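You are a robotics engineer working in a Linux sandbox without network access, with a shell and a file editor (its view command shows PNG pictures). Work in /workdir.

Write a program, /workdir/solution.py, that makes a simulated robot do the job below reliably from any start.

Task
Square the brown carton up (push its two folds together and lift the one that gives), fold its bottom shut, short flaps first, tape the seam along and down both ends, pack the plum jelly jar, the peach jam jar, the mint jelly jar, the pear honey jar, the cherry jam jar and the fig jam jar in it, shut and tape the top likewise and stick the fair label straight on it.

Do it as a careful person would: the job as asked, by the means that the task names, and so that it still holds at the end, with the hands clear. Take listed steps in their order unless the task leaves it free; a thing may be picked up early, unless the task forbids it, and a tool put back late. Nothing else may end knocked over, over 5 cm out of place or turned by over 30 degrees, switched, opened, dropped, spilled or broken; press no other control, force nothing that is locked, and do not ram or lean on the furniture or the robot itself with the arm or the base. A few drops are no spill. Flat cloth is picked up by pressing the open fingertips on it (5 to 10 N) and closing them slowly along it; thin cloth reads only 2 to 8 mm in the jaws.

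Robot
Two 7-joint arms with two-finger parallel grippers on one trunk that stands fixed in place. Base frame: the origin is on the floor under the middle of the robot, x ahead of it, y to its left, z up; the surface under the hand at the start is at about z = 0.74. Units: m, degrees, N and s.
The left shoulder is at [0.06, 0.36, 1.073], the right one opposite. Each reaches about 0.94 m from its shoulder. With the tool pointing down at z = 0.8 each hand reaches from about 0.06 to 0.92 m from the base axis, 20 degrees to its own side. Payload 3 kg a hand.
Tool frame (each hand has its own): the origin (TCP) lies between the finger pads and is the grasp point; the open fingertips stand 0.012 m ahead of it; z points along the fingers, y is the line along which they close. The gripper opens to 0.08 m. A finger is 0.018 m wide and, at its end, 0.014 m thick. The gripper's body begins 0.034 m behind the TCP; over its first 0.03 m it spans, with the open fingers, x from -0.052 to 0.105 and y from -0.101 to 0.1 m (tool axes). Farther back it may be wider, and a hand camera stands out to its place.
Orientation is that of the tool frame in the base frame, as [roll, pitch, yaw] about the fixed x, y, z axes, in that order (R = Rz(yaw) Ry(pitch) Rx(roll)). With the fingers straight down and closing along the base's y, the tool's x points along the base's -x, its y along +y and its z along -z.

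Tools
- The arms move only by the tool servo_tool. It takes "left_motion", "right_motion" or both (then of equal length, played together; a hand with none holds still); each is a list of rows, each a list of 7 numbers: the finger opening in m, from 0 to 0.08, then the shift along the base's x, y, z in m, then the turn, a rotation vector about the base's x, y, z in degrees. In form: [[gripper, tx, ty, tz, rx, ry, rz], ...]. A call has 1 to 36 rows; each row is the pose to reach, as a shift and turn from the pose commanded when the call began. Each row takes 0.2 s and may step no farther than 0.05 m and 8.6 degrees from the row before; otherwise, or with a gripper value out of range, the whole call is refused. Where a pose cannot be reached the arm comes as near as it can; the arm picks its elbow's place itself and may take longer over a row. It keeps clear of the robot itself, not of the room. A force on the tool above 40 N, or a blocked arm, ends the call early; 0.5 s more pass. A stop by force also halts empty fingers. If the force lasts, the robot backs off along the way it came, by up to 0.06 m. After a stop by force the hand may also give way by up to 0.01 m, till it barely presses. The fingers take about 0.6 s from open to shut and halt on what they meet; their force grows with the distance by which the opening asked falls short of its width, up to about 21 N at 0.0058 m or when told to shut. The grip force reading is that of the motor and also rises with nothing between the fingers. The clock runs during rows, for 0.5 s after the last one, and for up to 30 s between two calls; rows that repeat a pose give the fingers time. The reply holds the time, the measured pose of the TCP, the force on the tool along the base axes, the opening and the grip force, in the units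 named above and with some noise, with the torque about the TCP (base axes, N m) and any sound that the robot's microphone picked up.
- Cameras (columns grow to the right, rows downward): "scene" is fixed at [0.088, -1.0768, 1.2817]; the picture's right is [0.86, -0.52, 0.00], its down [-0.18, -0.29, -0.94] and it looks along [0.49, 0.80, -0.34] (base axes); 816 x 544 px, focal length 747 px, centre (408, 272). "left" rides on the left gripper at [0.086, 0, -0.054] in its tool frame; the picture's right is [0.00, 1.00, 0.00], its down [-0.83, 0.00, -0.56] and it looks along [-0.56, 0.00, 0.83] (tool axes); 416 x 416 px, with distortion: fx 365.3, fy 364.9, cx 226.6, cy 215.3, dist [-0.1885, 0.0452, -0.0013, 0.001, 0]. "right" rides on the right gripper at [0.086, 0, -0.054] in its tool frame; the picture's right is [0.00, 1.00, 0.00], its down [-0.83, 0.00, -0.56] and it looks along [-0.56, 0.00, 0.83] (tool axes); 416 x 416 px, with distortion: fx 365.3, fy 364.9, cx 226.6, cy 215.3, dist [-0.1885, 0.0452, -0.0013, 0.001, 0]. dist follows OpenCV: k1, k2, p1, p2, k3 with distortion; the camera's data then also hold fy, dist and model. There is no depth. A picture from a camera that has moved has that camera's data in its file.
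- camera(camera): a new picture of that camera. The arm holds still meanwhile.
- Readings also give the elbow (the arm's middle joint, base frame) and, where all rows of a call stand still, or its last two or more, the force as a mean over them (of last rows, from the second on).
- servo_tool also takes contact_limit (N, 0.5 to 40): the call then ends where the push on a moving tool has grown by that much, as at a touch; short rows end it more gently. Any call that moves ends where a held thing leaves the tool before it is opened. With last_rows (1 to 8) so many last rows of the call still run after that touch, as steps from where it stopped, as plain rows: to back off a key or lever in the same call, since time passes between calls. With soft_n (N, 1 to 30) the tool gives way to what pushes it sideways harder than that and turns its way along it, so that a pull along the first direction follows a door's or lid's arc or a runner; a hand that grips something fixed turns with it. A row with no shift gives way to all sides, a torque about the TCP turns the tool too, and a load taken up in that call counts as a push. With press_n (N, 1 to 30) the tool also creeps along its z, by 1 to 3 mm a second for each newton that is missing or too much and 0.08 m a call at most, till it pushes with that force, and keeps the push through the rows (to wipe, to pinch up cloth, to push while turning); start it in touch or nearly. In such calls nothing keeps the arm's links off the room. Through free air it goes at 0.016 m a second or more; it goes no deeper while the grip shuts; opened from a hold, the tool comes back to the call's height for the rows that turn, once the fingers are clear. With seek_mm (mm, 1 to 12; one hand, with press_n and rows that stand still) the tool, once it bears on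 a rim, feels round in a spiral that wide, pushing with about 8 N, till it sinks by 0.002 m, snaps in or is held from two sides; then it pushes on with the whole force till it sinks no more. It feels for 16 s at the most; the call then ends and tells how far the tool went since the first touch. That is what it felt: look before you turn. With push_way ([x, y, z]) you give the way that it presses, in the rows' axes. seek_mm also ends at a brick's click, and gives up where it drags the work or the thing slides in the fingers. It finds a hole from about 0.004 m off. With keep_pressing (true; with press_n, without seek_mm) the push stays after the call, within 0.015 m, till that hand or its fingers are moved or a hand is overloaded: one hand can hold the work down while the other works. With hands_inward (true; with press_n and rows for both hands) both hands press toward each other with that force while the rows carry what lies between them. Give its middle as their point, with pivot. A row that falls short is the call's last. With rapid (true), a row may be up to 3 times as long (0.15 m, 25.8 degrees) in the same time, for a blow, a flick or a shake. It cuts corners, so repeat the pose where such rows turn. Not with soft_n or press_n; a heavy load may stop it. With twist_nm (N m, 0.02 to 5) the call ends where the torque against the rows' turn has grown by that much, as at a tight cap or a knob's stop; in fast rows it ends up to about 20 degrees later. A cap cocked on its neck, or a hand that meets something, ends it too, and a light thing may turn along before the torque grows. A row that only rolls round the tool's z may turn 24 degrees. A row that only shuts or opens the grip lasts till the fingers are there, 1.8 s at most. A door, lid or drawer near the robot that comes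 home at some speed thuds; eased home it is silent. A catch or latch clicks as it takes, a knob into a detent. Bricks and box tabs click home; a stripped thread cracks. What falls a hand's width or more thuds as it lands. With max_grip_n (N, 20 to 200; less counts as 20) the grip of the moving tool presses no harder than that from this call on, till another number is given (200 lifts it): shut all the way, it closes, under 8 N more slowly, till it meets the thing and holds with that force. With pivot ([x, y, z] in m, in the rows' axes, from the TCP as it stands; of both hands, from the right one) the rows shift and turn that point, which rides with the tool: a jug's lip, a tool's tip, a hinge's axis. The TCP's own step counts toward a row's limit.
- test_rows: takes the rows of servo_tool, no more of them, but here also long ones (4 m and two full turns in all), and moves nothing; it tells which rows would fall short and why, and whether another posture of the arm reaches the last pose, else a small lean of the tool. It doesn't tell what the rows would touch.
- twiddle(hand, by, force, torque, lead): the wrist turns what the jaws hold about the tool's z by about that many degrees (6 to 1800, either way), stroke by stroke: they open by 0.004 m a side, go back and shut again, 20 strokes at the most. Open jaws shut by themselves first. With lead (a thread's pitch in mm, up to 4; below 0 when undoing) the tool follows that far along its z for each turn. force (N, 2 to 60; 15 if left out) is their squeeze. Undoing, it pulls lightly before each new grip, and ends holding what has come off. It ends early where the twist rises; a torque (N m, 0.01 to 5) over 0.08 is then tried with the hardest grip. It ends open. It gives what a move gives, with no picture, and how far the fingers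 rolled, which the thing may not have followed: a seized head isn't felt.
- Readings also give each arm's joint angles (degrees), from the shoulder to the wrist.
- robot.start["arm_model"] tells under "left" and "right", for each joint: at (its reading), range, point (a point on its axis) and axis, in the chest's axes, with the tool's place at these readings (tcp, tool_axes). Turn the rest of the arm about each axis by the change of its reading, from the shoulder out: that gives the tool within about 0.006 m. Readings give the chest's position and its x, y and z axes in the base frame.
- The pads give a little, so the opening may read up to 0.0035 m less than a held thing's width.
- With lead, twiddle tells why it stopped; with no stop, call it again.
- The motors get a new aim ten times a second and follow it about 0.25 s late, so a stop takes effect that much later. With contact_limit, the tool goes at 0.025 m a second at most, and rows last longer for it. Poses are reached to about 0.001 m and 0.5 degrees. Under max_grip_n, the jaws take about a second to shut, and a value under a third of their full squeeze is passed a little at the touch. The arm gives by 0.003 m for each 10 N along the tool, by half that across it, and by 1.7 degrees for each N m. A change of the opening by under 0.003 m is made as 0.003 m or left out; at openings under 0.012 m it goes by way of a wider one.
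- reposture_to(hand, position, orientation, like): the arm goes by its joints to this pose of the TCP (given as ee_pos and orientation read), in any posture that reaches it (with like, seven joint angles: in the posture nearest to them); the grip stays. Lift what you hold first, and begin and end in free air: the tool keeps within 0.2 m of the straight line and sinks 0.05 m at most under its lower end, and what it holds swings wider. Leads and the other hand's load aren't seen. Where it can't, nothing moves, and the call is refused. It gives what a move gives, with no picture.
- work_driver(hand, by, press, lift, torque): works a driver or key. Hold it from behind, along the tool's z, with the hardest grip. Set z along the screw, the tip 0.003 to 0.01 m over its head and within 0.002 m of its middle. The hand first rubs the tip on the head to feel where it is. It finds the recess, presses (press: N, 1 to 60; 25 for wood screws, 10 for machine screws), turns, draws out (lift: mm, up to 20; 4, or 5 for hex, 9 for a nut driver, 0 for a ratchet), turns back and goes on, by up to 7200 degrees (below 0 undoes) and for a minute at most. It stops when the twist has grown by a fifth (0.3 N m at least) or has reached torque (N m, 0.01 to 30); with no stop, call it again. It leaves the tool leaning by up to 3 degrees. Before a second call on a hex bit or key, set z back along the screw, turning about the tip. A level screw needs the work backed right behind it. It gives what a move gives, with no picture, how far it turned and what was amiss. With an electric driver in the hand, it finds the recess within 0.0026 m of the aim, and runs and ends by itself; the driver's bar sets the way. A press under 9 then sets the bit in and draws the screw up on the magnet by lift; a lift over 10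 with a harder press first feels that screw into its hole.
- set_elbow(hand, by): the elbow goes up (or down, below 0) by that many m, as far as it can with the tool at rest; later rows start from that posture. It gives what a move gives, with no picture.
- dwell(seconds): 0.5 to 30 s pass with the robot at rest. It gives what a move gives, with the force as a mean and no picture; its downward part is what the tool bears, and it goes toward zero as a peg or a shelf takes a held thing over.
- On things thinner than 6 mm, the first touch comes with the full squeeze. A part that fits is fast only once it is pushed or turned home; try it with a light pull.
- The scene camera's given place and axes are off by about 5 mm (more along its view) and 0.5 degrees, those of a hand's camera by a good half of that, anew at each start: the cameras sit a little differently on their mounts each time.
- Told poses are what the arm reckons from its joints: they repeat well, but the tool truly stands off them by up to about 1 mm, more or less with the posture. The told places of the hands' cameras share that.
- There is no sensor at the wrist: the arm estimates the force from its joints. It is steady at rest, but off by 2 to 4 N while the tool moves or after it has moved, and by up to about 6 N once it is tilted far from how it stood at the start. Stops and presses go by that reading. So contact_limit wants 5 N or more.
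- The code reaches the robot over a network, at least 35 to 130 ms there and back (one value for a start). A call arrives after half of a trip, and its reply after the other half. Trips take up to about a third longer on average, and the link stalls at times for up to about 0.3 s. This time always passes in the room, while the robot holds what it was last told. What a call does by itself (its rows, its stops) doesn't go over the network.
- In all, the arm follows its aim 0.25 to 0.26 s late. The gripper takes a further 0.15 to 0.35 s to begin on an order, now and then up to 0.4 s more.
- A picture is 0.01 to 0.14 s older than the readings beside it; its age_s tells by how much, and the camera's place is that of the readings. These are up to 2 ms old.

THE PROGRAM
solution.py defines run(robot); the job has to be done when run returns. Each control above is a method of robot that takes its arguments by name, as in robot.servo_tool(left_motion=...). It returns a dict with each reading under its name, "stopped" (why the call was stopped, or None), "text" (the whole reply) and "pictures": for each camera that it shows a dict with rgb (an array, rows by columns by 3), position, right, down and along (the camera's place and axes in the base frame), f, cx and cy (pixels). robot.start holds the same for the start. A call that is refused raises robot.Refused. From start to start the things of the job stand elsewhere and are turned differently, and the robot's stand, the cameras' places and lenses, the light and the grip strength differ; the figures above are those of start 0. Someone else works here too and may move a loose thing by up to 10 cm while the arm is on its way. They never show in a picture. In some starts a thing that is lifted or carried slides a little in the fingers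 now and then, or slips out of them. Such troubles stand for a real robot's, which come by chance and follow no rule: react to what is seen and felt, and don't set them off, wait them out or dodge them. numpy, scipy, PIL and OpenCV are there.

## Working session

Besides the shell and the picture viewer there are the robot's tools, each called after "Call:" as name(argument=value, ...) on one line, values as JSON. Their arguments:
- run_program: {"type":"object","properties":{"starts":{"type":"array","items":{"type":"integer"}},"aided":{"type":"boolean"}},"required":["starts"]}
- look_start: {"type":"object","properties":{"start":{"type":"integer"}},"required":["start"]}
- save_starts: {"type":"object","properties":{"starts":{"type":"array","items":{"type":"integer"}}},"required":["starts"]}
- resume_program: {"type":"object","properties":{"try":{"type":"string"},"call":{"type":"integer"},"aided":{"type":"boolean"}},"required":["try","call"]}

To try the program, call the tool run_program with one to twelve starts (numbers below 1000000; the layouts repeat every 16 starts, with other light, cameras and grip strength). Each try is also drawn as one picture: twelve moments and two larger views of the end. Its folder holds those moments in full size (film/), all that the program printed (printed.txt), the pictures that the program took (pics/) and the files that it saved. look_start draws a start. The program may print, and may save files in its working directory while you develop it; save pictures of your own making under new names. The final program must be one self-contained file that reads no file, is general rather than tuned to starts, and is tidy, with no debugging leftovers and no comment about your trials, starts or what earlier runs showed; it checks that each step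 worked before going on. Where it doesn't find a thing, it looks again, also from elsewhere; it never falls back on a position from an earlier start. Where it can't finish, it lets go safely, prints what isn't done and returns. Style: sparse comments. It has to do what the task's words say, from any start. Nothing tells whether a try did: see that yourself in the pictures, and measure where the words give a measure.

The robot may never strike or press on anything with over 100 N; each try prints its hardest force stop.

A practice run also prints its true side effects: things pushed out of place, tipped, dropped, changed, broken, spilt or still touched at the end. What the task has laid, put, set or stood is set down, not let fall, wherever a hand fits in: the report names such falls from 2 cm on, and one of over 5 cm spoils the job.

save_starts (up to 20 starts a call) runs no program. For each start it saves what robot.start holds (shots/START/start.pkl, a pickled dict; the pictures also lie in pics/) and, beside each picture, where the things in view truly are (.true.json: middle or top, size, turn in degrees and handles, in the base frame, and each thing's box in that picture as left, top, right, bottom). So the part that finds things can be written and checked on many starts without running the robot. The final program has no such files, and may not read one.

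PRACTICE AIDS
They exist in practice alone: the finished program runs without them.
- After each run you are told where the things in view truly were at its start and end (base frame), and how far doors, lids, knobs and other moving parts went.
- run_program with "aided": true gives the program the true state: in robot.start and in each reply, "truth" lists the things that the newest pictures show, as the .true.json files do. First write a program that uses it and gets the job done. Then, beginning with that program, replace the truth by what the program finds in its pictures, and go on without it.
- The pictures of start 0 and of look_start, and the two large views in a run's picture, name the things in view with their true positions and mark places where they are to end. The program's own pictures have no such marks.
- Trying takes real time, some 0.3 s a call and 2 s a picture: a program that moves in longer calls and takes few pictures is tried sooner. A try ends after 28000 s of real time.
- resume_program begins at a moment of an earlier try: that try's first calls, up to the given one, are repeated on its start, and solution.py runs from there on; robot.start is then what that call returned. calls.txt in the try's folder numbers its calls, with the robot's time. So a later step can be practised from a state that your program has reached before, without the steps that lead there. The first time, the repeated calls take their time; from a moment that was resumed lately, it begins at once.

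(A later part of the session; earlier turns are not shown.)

```bash
cd /workdir; cat src/a_geo.py src/d_arms.py src/e_poses.py; cat dev/build.py dev/dbg.py
```

```text
"""Erects, packs, tapes and labels the carton."""
import math
from itertools import permutations, product

import cv2
import numpy as np
from scipy.optimize import least_squares
from scipy.spatial.transform import Rotation

X, Y, Z = np.eye(3)
HANDS = ("left", "right")
SIDE = {"left": 1, "right": -1}
TABLE = 0.74
BOARD = 0.0035
LONG, SHORT, HIGH, FLAP = 0.21, 0.145, 0.091, 0.074
HALF_L, HALF_N = LONG / 2 + BOARD, SHORT / 2 + BOARD
LID = TABLE + 0.065
LABEL_Z = TABLE + 0.075


class Failed(Exception):
    pass


def vec(*a):
    return np.array(a, float)


def unit(v):
    return np.asarray(v, float) / np.linalg.norm(v)


def sind(a):
    return math.sin(math.radians(a))


def cosd(a):
    return math.cos(math.radians(a))


def turn(axis, deg):
    return Rotation.from_rotvec(unit(axis) * math.radians(deg)).as_matrix()


def heading(deg):
    return vec(cosd(deg), sind(deg), 0)


def angle_between(A, B):
    return math.degrees(Rotation.from_matrix(A @ B.T).magnitude())


def apart(p, q):
    return math.hypot(p[0] - q[0], p[1] - q[1])


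def same_place(p, q, distance, deg):
    """p and q begin with x, y and yaw."""
    return apart(p, q) < distance and abs(p[2] - q[2]) < deg


def tool(z, x):
    """Tool axes with the fingers along z and the camera on the side of x."""
    z = unit(z)
    x = unit(x - z * (z @ x))
    return np.column_stack([x, np.cross(z, x), z])


DOWN = tool(-Z, -X)


# ---------------------------------------------------------------- moving
# A pose is (position, axes, opening); an item that is None or left out stays as it is.


def raised(pose, by):
    return (pose[0] + by * Z, *pose[1:])


def sweep(start, end, by=7.0):
    return np.linspace(start, end, math.ceil(abs(end - start) / by) + 1)[1:]


def lean(out, deg):
    """Fingers down, with the wrist leaning to the side where the camera is."""
    return tool(-Z * cosd(deg) - out * sind(deg), out)


def touch(point, R, normal, opening, side=None):
    """Pose whose fingertips, or only the one on the given side, lie against a face at the point."""
    y = 0.0 if side is None else np.sign(R[:, 1] @ side) * (opening / 2 + 0.007)
    wide = opening / 2 + 0.014 if side is None else 0.007
    stand_off = 0.009 * abs(R[:, 0] @ normal) + wide * abs(R[:, 1] @ normal)
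    return point + stand_off * normal - R @ vec(0, y, 0.012), R, opening


def looking_at(point, yaw, distance):
    """Fingers down, with the camera looking at the point from the direction yaw."""
    R = tool(-Z, heading(yaw))
    return point + R @ (distance * vec(0.562, 0, -0.827) - vec(0.086, 0, -0.054)), R


class Arms:
    def __init__(self, robot):
        self.robot, self.state, self.heard = robot, robot.start, ""
        self.aim = {h: self.pose(h) for h in HANDS}
        self.grip = {h: float(np.clip(self.opening(h), 0, 0.08)) for h in HANDS}
        self.gain = dict.fromkeys(HANDS)
        self.mount = {h: np.zeros(6) for h in HANDS}

    def pose(self, h):
        axes = Rotation.from_euler("xyz", self.state[h + "_orientation"], degrees=True).as_matrix()
        return np.array(self.state[h + "_ee_pos"], float), axes

    def force(self, h):
        return np.array(self.state[h + "_ft_force"], float)

    def opening(self, h):
        return self.state[h + "_opening"]

    def trace(self, ways, step, deg):
        """Small steps through the poses, in time with each other for both hands."""
        paths = {h: [(*self.aim[h], self.grip[h])] for h in ways}
        for k in range(max(map(len, ways.values()))):
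            legs = {}
            for h, way in ways.items():
                start, asked = paths[h][-1], (*way[min(k, len(way) - 1)], None, None, None)
                legs[h] = start, [old if new is None else new for old, new in zip(start, asked)]
            count = math.ceil(max(max(np.linalg.norm(b[0] - a[0]) / step, angle_between(b[1], a[1]) / deg, 1)
                                  for a, b in legs.values()))
            for h, (a, b) in legs.items():
                spin = Rotation.from_matrix(b[1] @ a[1].T).as_rotvec()
                paths[h] += [(a[0] + (b[0] - a[0]) * t, Rotation.from_rotvec(spin * t).as_matrix() @ a[1], b[2])
                             for t in np.linspace(0, 1, count + 1)[1:]]
        return {h: path[1:] for h, path in paths.items()}

    def rows(self, paths):
        return {h + "_motion": [[float(g), *map(float, p - self.aim[h][0]),
                                 *map(float, Rotation.from_matrix(R @ self.aim[h][1].T).as_rotvec(degrees=True))]
                                for p, R, g in path] for h, path in paths.items()}

    def move(self, ways, step=0.045, deg=8.0, **options):
        paths, self.heard = self.trace(ways, step, deg), ""
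        for first in range(0, max(map(len, paths.values())), 36):
            part = {h: path[first:first + 36] for h, path in paths.items()}
            self.state = self.robot.servo_tool(**self.rows(part), **options)
            lines = self.state["text"].split("\n")
            self.heard += "".join(line for line in lines if "heard" in line)
            trouble = self.state["stopped"] or next((line for line in lines if "out of reach" in line), None)
            for h, path in part.items():
                self.aim[h], self.grip[h] = self.pose(h) if trouble else path[-1][:2], path[-1][2]
            if trouble:
                raise Failed(trouble)

    def lower(self, h, pose, limit):
        """Goes slowly to the pose, or until the load is set down; returns how far above the pose it ends."""
        try:
            self.go(h, pose, step=0.004, contact_limit=limit)
        except Failed as stop:
            if "as much as was asked" not in str(stop):
                raise
        return self.aim[h][0][2] - pose[0][2]

    def go(self, h, *way, **options):
        self.move({h: way}, **options)

    def both(self, way, **options):
        self.move({h: way(h) for h in HANDS}, **options)

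    def shut(self, h):
        self.go(h, (None, None, 0.0))
        return self.opening(h)

    def wait(self, seconds):
        self.state = self.robot.dwell(seconds=seconds)

    def reposture(self, h, pose, like):
        angles = Rotation.from_matrix(pose[1]).as_euler("xyz", degrees=True)
        self.state = self.robot.reposture_to(hand=h, position=pose[0].tolist(), orientation=angles.tolist(),
                                             like=[float(q) for q in like])
        self.aim[h] = self.pose(h)
        if np.linalg.norm(self.aim[h][0] - pose[0]) > 0.02:
            raise Failed("the arm didn't reach its new posture")

    def look(self, h):
        view = View(self.robot.camera(camera=h)["pictures"][h], self.gain[h], self.mount[h])
        self.gain[h] = view.gain
        return view


# ---------------------------------------------------------------- poses on the carton

ROLLER = 0.012
GUN_GRIP = vec(0.033, 0, -0.004)
GUN_ROLLER = vec(0.208, -0.034, 0)
# The gun is gripped at the tilt at which its handle rests against the hand, so that it cannot sag.
GUN_TILT = 16
LABEL_N = 0.034


def pinch(hinge, along, out, bend, opening=None):
    """Pose that holds a long flap by its faces; it runs from the hinge along, and faces out."""
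    z = -(along * cosd(bend) + out * sind(bend))
    y = out * cosd(bend) - along * sind(bend)
    return hinge - 0.055 * z, np.column_stack([np.cross(y, z), y, z]), opening


def nip(tips, ahead, pitch, opening=None):
    """Pose with one finger above the other, pointing ahead and down to the given point."""
    z, y = ahead * cosd(pitch) - Z * sind(pitch), Z * cosd(pitch) + ahead * sind(pitch)
    return tips - 0.012 * z, np.column_stack([np.cross(y, z), y, z]), opening


def gun_hold(gun):
    yaw = turn(Z, gun[2])
    return vec(*gun[:2], TABLE + 0.024) + GUN_GRIP[0] * yaw[:, 0], yaw @ turn(Y, 0.5 - GUN_TILT) @ DOWN


class Sleeve:
    """The carton lying on a long wall: x runs through it, away from the robot, and y to the left fold."""

    def __init__(self, p):
        self.origin, self.axes, self.corner = vec(p[0], p[1], TABLE), turn(Z, p[2] + 90), p[3]

    def at(self, x, y, z):
        return self.origin + self.axes @ vec(x, y, z)

    def edge(self, point, R, opening):
        """Pose with the camera-side edge of the fingertips at the point."""
        return point - self.axes @ R @ vec(0.009, 0, 0.012), self.axes @ R, opening

    def on_flat(self, h, press):
        y, z = (0.06, 0.0086) if h == "left" else (-0.2, 0.0121)
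        return touch(self.at(0, y, z - press), lean(SIDE[h] * self.axes[:, 1], 0), Z, 0.08)

    def fold(self, h, y, z, tilt):
        inward = -SIDE[h] * Y
        return self.edge(self.at(0, y, z), tool(inward * sind(tilt) - Z * cosd(tilt), inward), 0.04)

    def left_fold(self, gap, tilt=6):
        return self.fold("left", LONG / 2 + gap, 0.0006 + 0.018 * sind(tilt), tilt)

    def right_fold(self, gap, corner=1):
        return self.fold("right", -LONG / 2 - SHORT * cosd(corner) - gap, BOARD + SHORT * sind(corner), 12)

    def right_wall(self, corner, gap=0.0):
        up, out = vec(-cosd(corner), sind(corner)), vec(-sind(corner), -cosd(corner))
        below = -up if corner > 78 else vec(sind(12), -cosd(12))
        y, z = vec(-LONG / 2 - gap, BOARD) + SHORT * up + BOARD * out + 0.015 * below
        return self.fold("right", y, z, 12)

    def lower_flap(self, back, above):
        tip = self.at(-HIGH / 2 - FLAP + 0.007 - back, -0.03, BOARD + above)
        return self.edge(tip, turn(Y, -58) @ DOWN, 0.07)

    def upper_flap(self):
        hinge = self.at(-HIGH / 2, -SHORT * cosd(self.corner), 1.5 * BOARD + SHORT * sind(self.corner))
        return pinch(hinge, -self.axes[:, 0], Z, 8, 0.06)


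class Box:
    """The standing carton: l runs along its seam, away from the robot, n to the left, z up from its rim.

    A flap's angle is 0 when it stands straight up and 90 when it is shut."""

    def __init__(self, p, upright):
        self.origin, self.yaw = vec(p[0], p[1], rim_height(upright)), p[2]
        self.l, self.n = heading(p[2]), heading(p[2] + 90)

    def at(self, l, n, z):
        return self.origin + l * self.l + n * self.n + z * Z

    def flap(self, out, angle, r, off):
        """A point r from the hinge and off the middle of the board, and the flap's outward normal."""
        half, drop = (HALF_N, 0) if abs(out @ self.n) > 0.5 else (HALF_L, 0.004)
        normal = out * cosd(angle) + Z * sind(angle)
        hinge = self.at(0, 0, -drop) + (half - BOARD / 2) * out
        return hinge + r * (Z * cosd(angle) - out * sind(angle)) + off * normal, normal

    def lid(self, l, n):
        """Middle of the lid of a packed jar; towards the ends it stands on the short flaps."""
        return vec(*self.at(l, n, 0)[:2], LID + BOARD + (0.004 if l else 0))

    def pinch(self, opening=None):
        return pinch(self.at(0, HALF_N - BOARD / 2, 0), Z, self.n, 2, opening)

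    def push_short(self, h, angle, gap=0.0):
        out = -SIDE[h] * self.l
        r = np.interp(angle, (0, 50, 90, 130), (0.052, 0.042, 0.028, 0.026))
        R = turn(np.cross(Z, out), np.interp(angle, (0, 60), (-10, 8))) @ lean(SIDE[h] * self.n, 10)
        point, normal = self.flap(out, angle, r, BOARD / 2 + gap)
        return touch(point, R, normal, 0.08, -out)

    def pull_short(self, h, angle, gap=0.0):
        """The outer finger takes a spread short flap by its edge, then by its face, near the hand's own side."""
        out, aside = -SIDE[h] * self.l, SIDE[h] * self.n
        R, opening = lean(aside, 15), 0.08
        if h == "right":
            R, opening = turn(self.n, np.interp(angle, (-60, 20), (-6, 0))) @ R, 0.045
        if angle < 0:
            edge = self.flap(out, angle, FLAP, BOARD / 2)[0]
            return touch(edge + 0.013 * R[:, 2] + gap * out + 0.048 * aside, R, out, opening, out)
        point, normal = self.flap(out, angle, 0.061, BOARD / 2 + gap)
        return touch(point + 0.048 * aside, R, normal, opening, out)

    def push_long(self, h, angle, gap=0.0):
        out, tilt = SIDE[h] * self.n, max(24, 18 + 0.15 * angle)
        R = lean(out, tilt)
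        if angle < -tilt:
            edge = self.flap(out, angle, FLAP, BOARD / 2)[0]
            return touch(edge + 0.024 * R[:, 2] + gap * R[:, 0], R, R[:, 0], 0.06)
        point, normal = self.flap(out, angle, 0.05, BOARD / 2 + gap)
        return touch(point, R, normal, 0.06)

    def spread_long(self, h, angle, gap=0.0):
        out = SIDE[h] * self.n
        point, normal = self.flap(out, angle, 0.054, -BOARD / 2 - gap - 0.004 * (angle > -5))
        return touch(point, lean(out, 10), -normal, 0.06)

    def spread_short(self, h, angle, gap=0.0):
        out = -SIDE[h] * self.l
        R, opening = lean(SIDE[h] * self.n, 12), 0.06
        if h == "right":
            R, opening = turn(self.n, np.interp(angle, (-45, 0), (-12, -3))) @ R, 0.036
        point, normal = self.flap(out, angle, 0.05, -BOARD / 2 - gap)
        return touch(point, R, -normal, opening, -out)

    def clamp(self, angle, press=0.0):
        """One fingertip on each long flap near the robot's end; the jaws close along the flaps' arcs."""
        point = self.flap(self.n, angle, 0.056, BOARD / 2)[0] - self.origin
        opening = np.clip(2 * point @ self.n, 0.03, 0.08)
        return touch(self.at(-0.072, 0, point[2] - press), lean(-self.l, 12), Z, opening)

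    def steady(self, above, tilt=38):
        return touch(self.at(0.03, 0.056, BOARD / 2 + above), lean(self.n, tilt), Z, 0.07)

    def pin_label(self, above):
        return touch(self.at(0.038, LABEL_N, BOARD / 2 + above), lean(self.l, 18), Z, 0.03)

    def roller(self, l, z, swing):
        """Pose of the hand that holds the gun's roller there; at swing 0 the gun hangs straight down."""
        x, across = self.l * sind(swing) - Z * cosd(swing), -self.n
        gun = np.column_stack([x, np.cross(across, x), across])
        return self.at(l, 0, z) + gun @ (GUN_GRIP - GUN_ROLLER), gun @ turn(Y, -GUN_TILT) @ DOWN

    def squeeze(self, h, roll, height, gap):
        """The fingertips on a long wall, rolled about the axis across the carton."""
        out, tilt = SIDE[h] * self.n, 9 * cosd(roll)
        R = turn(self.n, roll) @ tool(-out * cosd(tilt) - Z * sind(tilt), -Z)
        return touch(vec(*self.origin[:2], TABLE + height) + (HALF_N + gap) * out, R, out, 0.08)
"""build.py final | build.py FIRST LAST [TRIES] [run folder to resume from]"""
import sys, glob, base64, pickle, os
src=''.join(open(f).read() for f in sorted(glob.glob('/workdir/src/[a-z]_*.py')))
if sys.argv[1]!='final':
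    first,last=int(sys.argv[1]),int(sys.argv[2]); tries=int(sys.argv[3]) if len(sys.argv)>3 else 2; res=''
    if len(sys.argv)>4:
        raw=open(f'/workdir/runs/{sys.argv[4]}/state{first:02d}.pkl','rb').read(); res=base64.b64encode(raw).decode(); print('resume',sys.argv[4],'call',pickle.loads(raw)['calls'])
    src+=open('/workdir/dev/dbg.py').read()+f'FIRST, LAST, TRIES, RESUME = {first}, {last}, {tries}, {res!r}\n'
    if os.path.exists('/workdir/dev/hooks.py'): src+=open('/workdir/dev/hooks.py').read()
open('/workdir/solution.py','w').write(src); compile(src,'solution.py','exec'); print('built',len(src.split('\n')),'lines')


# ================================================================ development wrapper
import sys as _sys, pickle as _pickle, base64 as _b64, time as _time, json as _json
from PIL import Image as _Image
np.set_printoptions(precision=4, suppress=True, linewidth=250)
_D = dict(calls=0, truth={}, job=None, figs=0, t0=_time.time())
def log(*a):
    with open("log.txt", "a") as f: print(*a, file=f)
class _Proxy:
    def __init__(s, r): s._r = r; s.start = r.start; s.Refused = r.Refused
    def __getattr__(s, name):
        def call(**kw):
            _D['calls'] += 1
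            try: rep = getattr(s._r, name)(**kw)
            except s._r.Refused as e: log('  #%d REFUSED' % _D['calls'], name, e); raise
            _D['fresh'] = {t["name"].replace("brown carton ", "").replace("brown ", ""): t for t in rep.get("truth", [])}
            _D['truth'].update(_D['fresh'])
            if name != 'camera':
                f = _sys._getframe(1); where = []
                while f and f.f_code.co_name != 'run':
                    if f.f_code.co_name not in ('move', 'go', 'both', '<lambda>', 'call'): where.append('%s:%d' % (f.f_code.co_name, f.f_lineno))
                    f = f.f_back
                out = '#%d %.0fs %s' % (_D['calls'], rep.get('time', 0), '<'.join(where[:2]))
                for h in HANDS:
                    if h + '_ee_pos' in rep and (h + '_motion' in kw or kw.get('hand') == h or name == 'dwell'):
                        q = np.array(rep[h + '_joint angles']); m = np.minimum(q - [-164, -99, -164, 25, -164, -33, -209], [164, 99, 164, 174, 164, 179, 119] - q)
                        out += ' | %s %s F%s o%.4f m%d/%d' % (h[0], np.round(rep[h + '_ee_pos'], 3).tolist(), np.round(rep[h + '_ft_force']).astype(int).tolist(), rep[h + '_opening'], m.min(), m.argmin() + 1)
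                        if m.min() < 12 or name == 'reposture_to': out += ' q' + str(q.round().astype(int).tolist())
                log(out.replace(', ', ','), _short(_D['fresh']))
                _watch(rep)
                for l in rep.get('text', '').split('\n'):
                    if l and not l.startswith(("stops so", "time", "left_", "right_", "chest", "left joints", "right joints")): log('    TEXT', l[:250])
            return rep
        return call
def _watch(rep):
    seen = _D.setdefault('seen', {}); inhand = _D.setdefault('inhand', {})
    for n, t in _D['fresh'].items():
        if not (n.endswith('jar') or n in ('red tape gun', 'label feeder')): continue
        c = np.array(t['centre']); holder = None
        for h in HANDS:
            if 0.015 < rep[h + '_opening'] < 0.056 and rep[h + '_finger_force'] > 8 and np.linalg.norm(c - rep[h + '_ee_pos']) < (0.07 if 'gun' in n else 0.04): holder = h
        if holder:
            R = Rotation.from_euler('xyz', rep[holder + '_orientation'], degrees=True).as_matrix(); rel = R.T @ (c - rep[holder + '_ee_pos'])
            if n in inhand and np.linalg.norm(rel - inhand[n]) > 0.003: log('    SLID', n, ((rel - inhand[n]) * 1000).round(1)); inhand[n] = rel
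            inhand.setdefault(n, rel); seen[n] = c
        else:
            inhand.pop(n, None)
            if n in seen and np.linalg.norm(c - seen[n]) > 0.006: log('    MOVED', n, seen[n], '->', c, t['yaw'], t['tilt']); seen[n] = c
            seen.setdefault(n, c)
def _short(T):
    c = T.get('carton'); s = ' C%s %s/%s' % (c['centre'], c['yaw'], c['tilt']) if c else ''
    return (s + ' ' + ' '.join(''.join(w[0] for w in n.split()) + ':%.0f' % t['now'] for n, t in sorted(T.items()) if 'now' in t)).replace(', ', ',')
def _overlay(v, solids, feature):
    im = cv2.resize(np.clip(v.rgb * 140, 0, 255).astype(np.uint8), None, fx=1.5, fy=1.5, interpolation=cv2.INTER_CUBIC)
    r, uv, n = outline(v, solids)
    if len(uv):
        for p, g in zip(uv, nearest_edges(v, uv, n, 3, feature)):
            cv2.circle(im, tuple(np.round((p + 0.5) * 1.5 - 0.5).astype(int).tolist()), 1, (255, 0, 255) if not np.isfinite(g) else (0, 255, 255) if abs(g) < 0.8 else (255, 255, 0) if g > 0 else (0, 0, 255), -1)
    return im
def best_fit(views, shape, guesses, spread, least, feature=warmth):
    fits = [fit_outline(views, shape, guess, spread, feature) for guess in guesses]
    numbers, share, sd = max(fits, key=lambda fit: fit[1] + 0.06 * (fit is fits[0]), default=(None, 0, None))
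    if numbers is not None:
        T = _D['truth']; err = ''
        if feature is paperness: err = 'held %s' % numbers
        elif shape is lying_shape and 'carton' in T: err = 'err %s' % ((numbers[:2] - T['carton']['centre'][:2]) * 1000).round(1) + ' dyaw %.1f' % (numbers[2] - T['carton']['yaw'])
        elif len(numbers) == 8 and 'carton' in T:
            wall = numbers[:2] - 0.0743 * heading(numbers[2] + numbers[3])[:2]
            err = 'err %s' % ((wall - T['carton']['centre'][:2]) * 1000).round(1) + ' dyaw %.1f' % nearest_turn(numbers[2] - T['carton']['yaw'], 0, 180)
        elif feature is whiteness and 'fair label' in T: err = 'err %s' % ((numbers[:2] - T['fair label']['centre'][:2]) * 1000).round(1) + ' dyaw %.1f' % (numbers[2] - 90 - T['fair label']['yaw'])
        elif feature is warmth and 'red tape gun' in T:
            g = T['red tape gun']; err = 'err %s' % ((numbers[:2] + (turn(Z, numbers[2]) @ vec(0.068, 0.015, 0))[:2] - g['centre'][:2]) * 1000).round(1) + ' dyaw %.1f' % (numbers[2] - g['yaw'])
        log('  FIT@%d' % _D['calls'], numbers[:2], numbers[2:].round(1), 'share', [round(float(f[1]), 2) for f in fits], 'sd', (sd[:2] * 1000).round(1), sd[2:].round(1), err, _short(T) if shape is not gun_shape and len(numbers) > 3 else '')
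        _Image.fromarray(np.hstack([_overlay(v, shape(numbers), feature) for v in views])).save('fit%03d.jpg' % _D['calls'], quality=88)
    return numbers if share >= least else None
_mount0 = camera_mount
def camera_mount(sightings, lids):
    r = _mount0(sightings, lids); log('  MOUNT', len(sightings), (r[0][:3] * 1000).round(1), np.degrees(r[0][3:]).round(2), round(r[1], 2)); return r
_KEEP = ('aim', 'grip', 'gain', 'mount', 'held', 'lying', 'standing', 'gun', 'gun_home', 'label', 'spots', 'peeled')
def run(robot):
    robot = _Proxy(robot); job = _D['job'] = Job(robot)
    if RESUME:
        st = _pickle.loads(_b64.b64decode(RESUME)); _D['calls'] = st.pop('calls')
        for k, v in st.items(): setattr(job, k, v)
    for number, (name, step, tries) in list(enumerate(STEPS + (('end', None, 0),)))[FIRST:LAST + 2]:
        if number > FIRST:
            job.wait(0.5)
            _pickle.dump(dict({k: getattr(job, k) for k in _KEEP if hasattr(job, k)}, calls=_D['calls']), open('state%02d.pkl' % number, 'wb'))
        log('=== STEP %d %s, after call %d, real %.0f s' % (number, name, _D['calls'], _time.time() - _D['t0']))
        if number > LAST or step is None: break
        for attempt in range(min(tries, TRIES)):
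            try:
                step(job); break
            except (Failed, robot.Refused) as trouble:
                log('!!! TROUBLE in %s: %s' % (name, trouble)); print('trouble %d: %s' % (number, str(trouble)[:100]))
                job.let_go()
                if attempt == min(tries, TRIES) - 1: return
        if number in HOOKS: HOOKS[number](job)
HOOKS = {}
```

```bash
cd /workdir; sed -n 318,402p src/f_job.py; cat src/b_see.py
```

```text
            self.move({"left": [raised(hold, 0.08)], "right": [(ASIDE["right"], DOWN)]})
            self.go("left", hold, step=0.025)
            self.carry_by_flap([raised(hold[:2], 0.015)], goal)
        raise Failed("the carton doesn't stay at the work place")

    # ------------------------------------------------------------ flaps

    def fold_short(self):
        box = self.settle(False, (0, 0), (50, 0), (90, 0))
        self.both(lambda h: [raised(box.push_short(h, 0, 0.01), 0.04)])
        self.both(lambda h: [box.push_short(h, 0, 0.01)] + [box.push_short(h, a) for a in sweep(0, 120)], step=0.015)
        self.both(lambda h: [(vec(*self.aim[h][0][:2], box.origin[2] - 0.038),)], step=0.004)
        self.wait(9)
        # The pads would drag the carton up by a flap that hangs down, so they first give way along its arc.
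        self.both(lambda h: [(self.aim[h][0] + 0.015 * SIDE[h] * box.l + 0.01 * Z,)], step=0.004)
        self.both(lambda h: [raised(self.aim[h], 0.105)], step=0.02)
        self.see_box(False, (90, 0), (50, 0), (0, 0))
        need(min(self.standing[4:6]) > 65, "the short flaps have sprung back")

    def fold_long(self):
        box = self.settle(False, (90, 0), (90, 50))
        self.both(lambda h: [raised(box.push_long(h, 0, 0.01), 0.07), box.push_long(h, 0, 0.01)])
        self.both(lambda h: [box.push_long(h, a) for a in sweep(0, 84)], step=0.015, contact_limit=16)
        self.both(lambda h: [box.push_long(h, 92)], step=0.004)
        self.wait(7)
        self.both(lambda h: [box.push_long(h, a) for a in sweep(92, 45)] + [raised(box.push_long(h, 45, 0.01), 0.1)])
        self.see_box(False, (90, 50), (90, 0))
        need(min(self.standing[6:]) > 28, "the long flaps have sprung back")

    def bottom_is_up(self):
        box = self.see_box(False, (90, 90))
        seam = np.vstack([view.along(box.at(-0.09, 0, 0), box.at(0.09, 0, 0)) for view in self.views])
        return (is_tape(seam) & (seam[:, 0] > 0.75)).mean() > 0.5

    def turn_over(self):
        """Both hands squeeze the long walls and roll the carton end over end."""
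        if not self.bottom_is_up():
            return
        box, goal = Box(self.standing, False), Box(LANDING_PLACE, True)
        low, high = 0.1, 0.17
        end = HIGH + FLAP + BOARD / 2 - low
        for h in HANDS:
            self.go(h, (box.at(-0.03, 0.2 * SIDE[h], 0.16),))
            self.reposture(h, box.squeeze(h, 0, 0.26, 0.08), SQUEEZE_POSTURE[h])
        self.both(lambda h: [box.squeeze(h, 0, low + 0.01, 0.04), box.squeeze(h, 0, low, 0.008)], step=0.03)
        self.both(lambda h: [box.squeeze(h, 0, low, -0.004)], step=0.003)
        self.both(lambda h: [box.squeeze(h, 0, high, -0.004)], step=0.015)
        self.both(lambda h: [box.squeeze(h, roll, high, -0.004) for roll in sweep(0, 180, 6)])
        self.both(lambda h: [goal.squeeze(h, 180, z, -0.004) for z in (0.15, end + 0.012)], step=0.015, deg=3)
        self.both(lambda h: [goal.squeeze(h, 180, end + 0.001, -0.004), goal.squeeze(h, 180, end + 0.003, 0.007)], step=0.004)
        self.both(lambda h: [goal.squeeze(h, 180, end + 0.05, 0.015), goal.squeeze(h, 180, 0.27, 0.08)], step=0.035)
        self.standing = LANDING_PLACE
        for h in HANDS:
            self.reposture(h, looking_at(goal.origin, SIDE[h] * 125, 0.48), NEUTRAL[h])
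        need(not self.bottom_is_up(), "the carton hasn't turned over")

    def spread_flaps(self):
        """Bends the top flaps outward, out of the hands' way."""
        box = self.settle(True, (0, 0), (0, -65), (-60, -65))
        for pose, angle in ((box.spread_long, -118), (box.spread_short, -110)):
            self.both(lambda h: [raised(pose(h, 0, 0.008), 0.07)])
            self.both(lambda h: [pose(h, 0, 0.008)] + [pose(h, a) for a in sweep(0, angle)], step=0.018)
            self.wait(6)
            self.both(lambda h: [pose(h, a) for a in sweep(angle, -55, 10)] + [raised(pose(h, -55), 0.12)])
        self.see_box(True, (-60, -65), (0, -65), (0, 0))
        need(max(self.standing[4:]) < -40, "the top flaps don't stay open")

    def shut_top(self):
        """The left hand keeps both short flaps down until the first long flap lies over them."""
        box = self.see_box(True, (-60, -65), (55, -65), (80, 38))
        if min(self.standing[6:]) > 28:
            return
        start = min(*self.standing[4:6], 0) - 2
        self.both(lambda h: [raised(box.pull_short(h, start, 0.012), 0.12)])
        self.both(lambda h: [box.pull_short(h, start, 0.012)], step=0.02)
        self.both(lambda h: [box.pull_short(h, a) for a in sweep(start, 40)], step=0.015)
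        self.move({"left": [box.pull_short("left", max(a - 28, 40)) for a in sweep(40, 126)],
                   "right": [box.pull_short("right", min(a, 97)) for a in sweep(40, 126)]}, step=0.015)
        for h, angle, reached in (("right", self.standing[7] - 2, 65), ("left", self.standing[6] - 2, -24)):
            p, out, beside = self.aim[h][0], SIDE[h] * box.n, box.push_long(h, angle, 0.014)
            self.go(h, (p + 0.03 * Z + 0.012 * out,), (p + 0.09 * Z + 0.08 * out,), raised(beside, 0.08), beside)
            self.go(h, *[box.push_long(h, a) for a in sweep(angle, reached)], step=0.015)
        self.go("right", *[box.push_long("right", a) for a in sweep(65, 91)], step=0.015)
        self.go("left", *[box.push_long("left", a) for a in sweep(-24, 90)], step=0.015)
        self.wait(7)


# ---------------------------------------------------------------- seeing

TABLE_COLOUR = vec(0.84, 1.0, 0.80)


class View:
    """A picture, in colours relative to the table's, and its camera."""

    def __init__(self, picture, gain=None, mount=np.zeros(6)):
        rgb = np.asarray(picture["rgb"], np.float32)
        if gain is None:
            green = (rgb[..., 1] > 1.08 * rgb[..., 0]) & (rgb[..., 1] > rgb[..., 2])
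            gain = TABLE_COLOUR / np.median(rgb[green] if green.any() else rgb[0], 0)
        self.gain, self.rgb = gain, rgb * np.float32(gain)
        self.focal = vec(picture["f"], picture.get("fy", picture["f"]))
        self.centre = vec(picture["cx"], picture["cy"])
        self.dist = picture.get("dist", np.zeros(5))
        axes = np.array([picture["right"], picture["down"], picture["along"]], float)
        self.told = np.array(picture["position"], float), Rotation.from_matrix(axes).as_matrix()
        small = self.rgb[::4, ::4]
        self.card = is_card(small).astype(int) - is_table(small)
        self.remount(mount)

    def remount(self, mount):
        self.eye = self.told[0] + mount[:3] @ self.told[1]
        self.axes = Rotation.from_rotvec(mount[3:]).as_matrix() @ self.told[1]

    def project(self, points):
        q = (points - self.eye) @ self.axes.T
        xy = q[..., :2] / np.maximum(q[..., 2:], 0.01)
        x, y = xy[..., :1], xy[..., 1:]
        r2 = np.minimum(x * x + y * y, 1.5)
        k1, k2, p1, p2, k3 = self.dist
        skew = np.concatenate([2 * p1 * x * y + p2 * (r2 + 2 * x * x), p1 * (r2 + 2 * y * y) + 2 * p2 * x * y], -1)
        return (xy * (1 + r2 * (k1 + r2 * (k2 + r2 * k3))) + skew) * self.focal + self.centre

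    def shows(self, uv, margin=0):
        return ((uv >= margin) & (uv <= vec(*self.rgb.shape[1::-1]) - 1 - margin)).all(-1)

    def sample(self, uv):
        return cv2.remap(self.rgb, uv.astype(np.float32), None, cv2.INTER_LINEAR)

    def along(self, start, end):
        return self.sample(self.project(np.linspace(start, end, 40)[None]))[0]

    def plan(self, corner, size, step):
        """The level plane through corner, from above: rows run along x, columns along y."""
        x, y = np.meshgrid(np.arange(0, size[0], step), np.arange(0, size[1], step), indexing="ij")
        return self.sample(self.project(corner + np.stack([x, y, 0 * x], -1)))


def disc(radius):
    k = np.arange(-math.ceil(radius), math.ceil(radius) + 1)
    return (np.hypot(*np.meshgrid(k, k)) <= radius).astype(np.uint8)


def warmth(rgb):
    """Above zero on card, tape and the gun, below zero on the table."""
    return rgb[..., 0] - 1.03 * rgb[..., 1]


def is_table(rgb):
    r, g, b = np.moveaxis(rgb, -1, 0)
    return (r < 0.94 * g) & (r > 0.7 * g) & (b < 0.95 * g) & (g > 0.25)


def is_red(rgb):
    return (rgb[..., 0] > 0.6) & (rgb[..., 0] > 2.2 * rgb[..., 1]) & (rgb[..., 2] > 0.65 * rgb[..., 1])


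def is_card(rgb):
    r, g, b = np.moveaxis(rgb, -1, 0)
    return (r > 1.12 * g) & (r < 1.5 * g) & (b < 0.82 * g) & (b > 0.45 * g)


def is_tape(rgb):
    r, g, b = np.moveaxis(rgb, -1, 0)
    return (b < 0.47 * r) & (r > 1.25 * g)


def whiteness(rgb):
    return rgb[..., 2] - 1.1


def paperness(rgb):
    """Above zero on paper in any light, below zero on card, tape and the table."""
    r, g, b = np.moveaxis(rgb, -1, 0)
    return np.minimum(b - 0.7 * r, 2 * (r - 0.92 * g))


def gingham(rgb):
    r, g, b = np.moveaxis(rgb, -1, 0)
    return (r > 0.8) & (r > 0.95 * g) & (np.abs(g - 1.06 * b) < 0.11 * r)


def lid_centre(view, guess):
    step, half = 0.0004, 0.04
    corner = guess - vec(half, half, 0)
    mask = gingham(view.plan(corner, (2 * half, 2 * half), step)).astype(np.float32)
    inner, outer = disc(0.023 / step), disc(0.026 / step)
    pad = (len(outer) - len(inner)) // 2
    score = cv2.matchTemplate(mask, (2.0 * np.pad(inner, pad) - outer).astype(np.float32), cv2.TM_CCORR)
    if score.max() < 0.6 * inner.sum():
        return None
    at = np.argwhere(score >= 0.99 * score.max()).mean(0) + len(outer) // 2
    centre = corner + step * vec(*at, 0)
    rim = centre + 0.027 * np.array([X, -X, Y, -Y])
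    return centre if view.shows(view.project(rim)).all() else None


def find_lids(view):
    """Middles of the chequered lids of all upright jars in the view."""
    step, corner = 0.002, vec(0.5, -0.84, LID)
    blurred = cv2.GaussianBlur(view.plan(corner, (0.56, 1.48), step), (0, 0), 2)
    pink = gingham(blurred) & (blurred[..., 0] > 1.22 * blurred[..., 1]) & (blurred[..., 1] > 0.6)
    cores = cv2.erode(pink.astype(np.uint8), disc(7), borderValue=0)
    middles = cv2.connectedComponentsWithStats(cores)[3][1:]
    lids = [lid_centre(view, corner + step * vec(row, column, 0)) for column, row in middles]
    return [lid for lid in lids if lid is not None]
```

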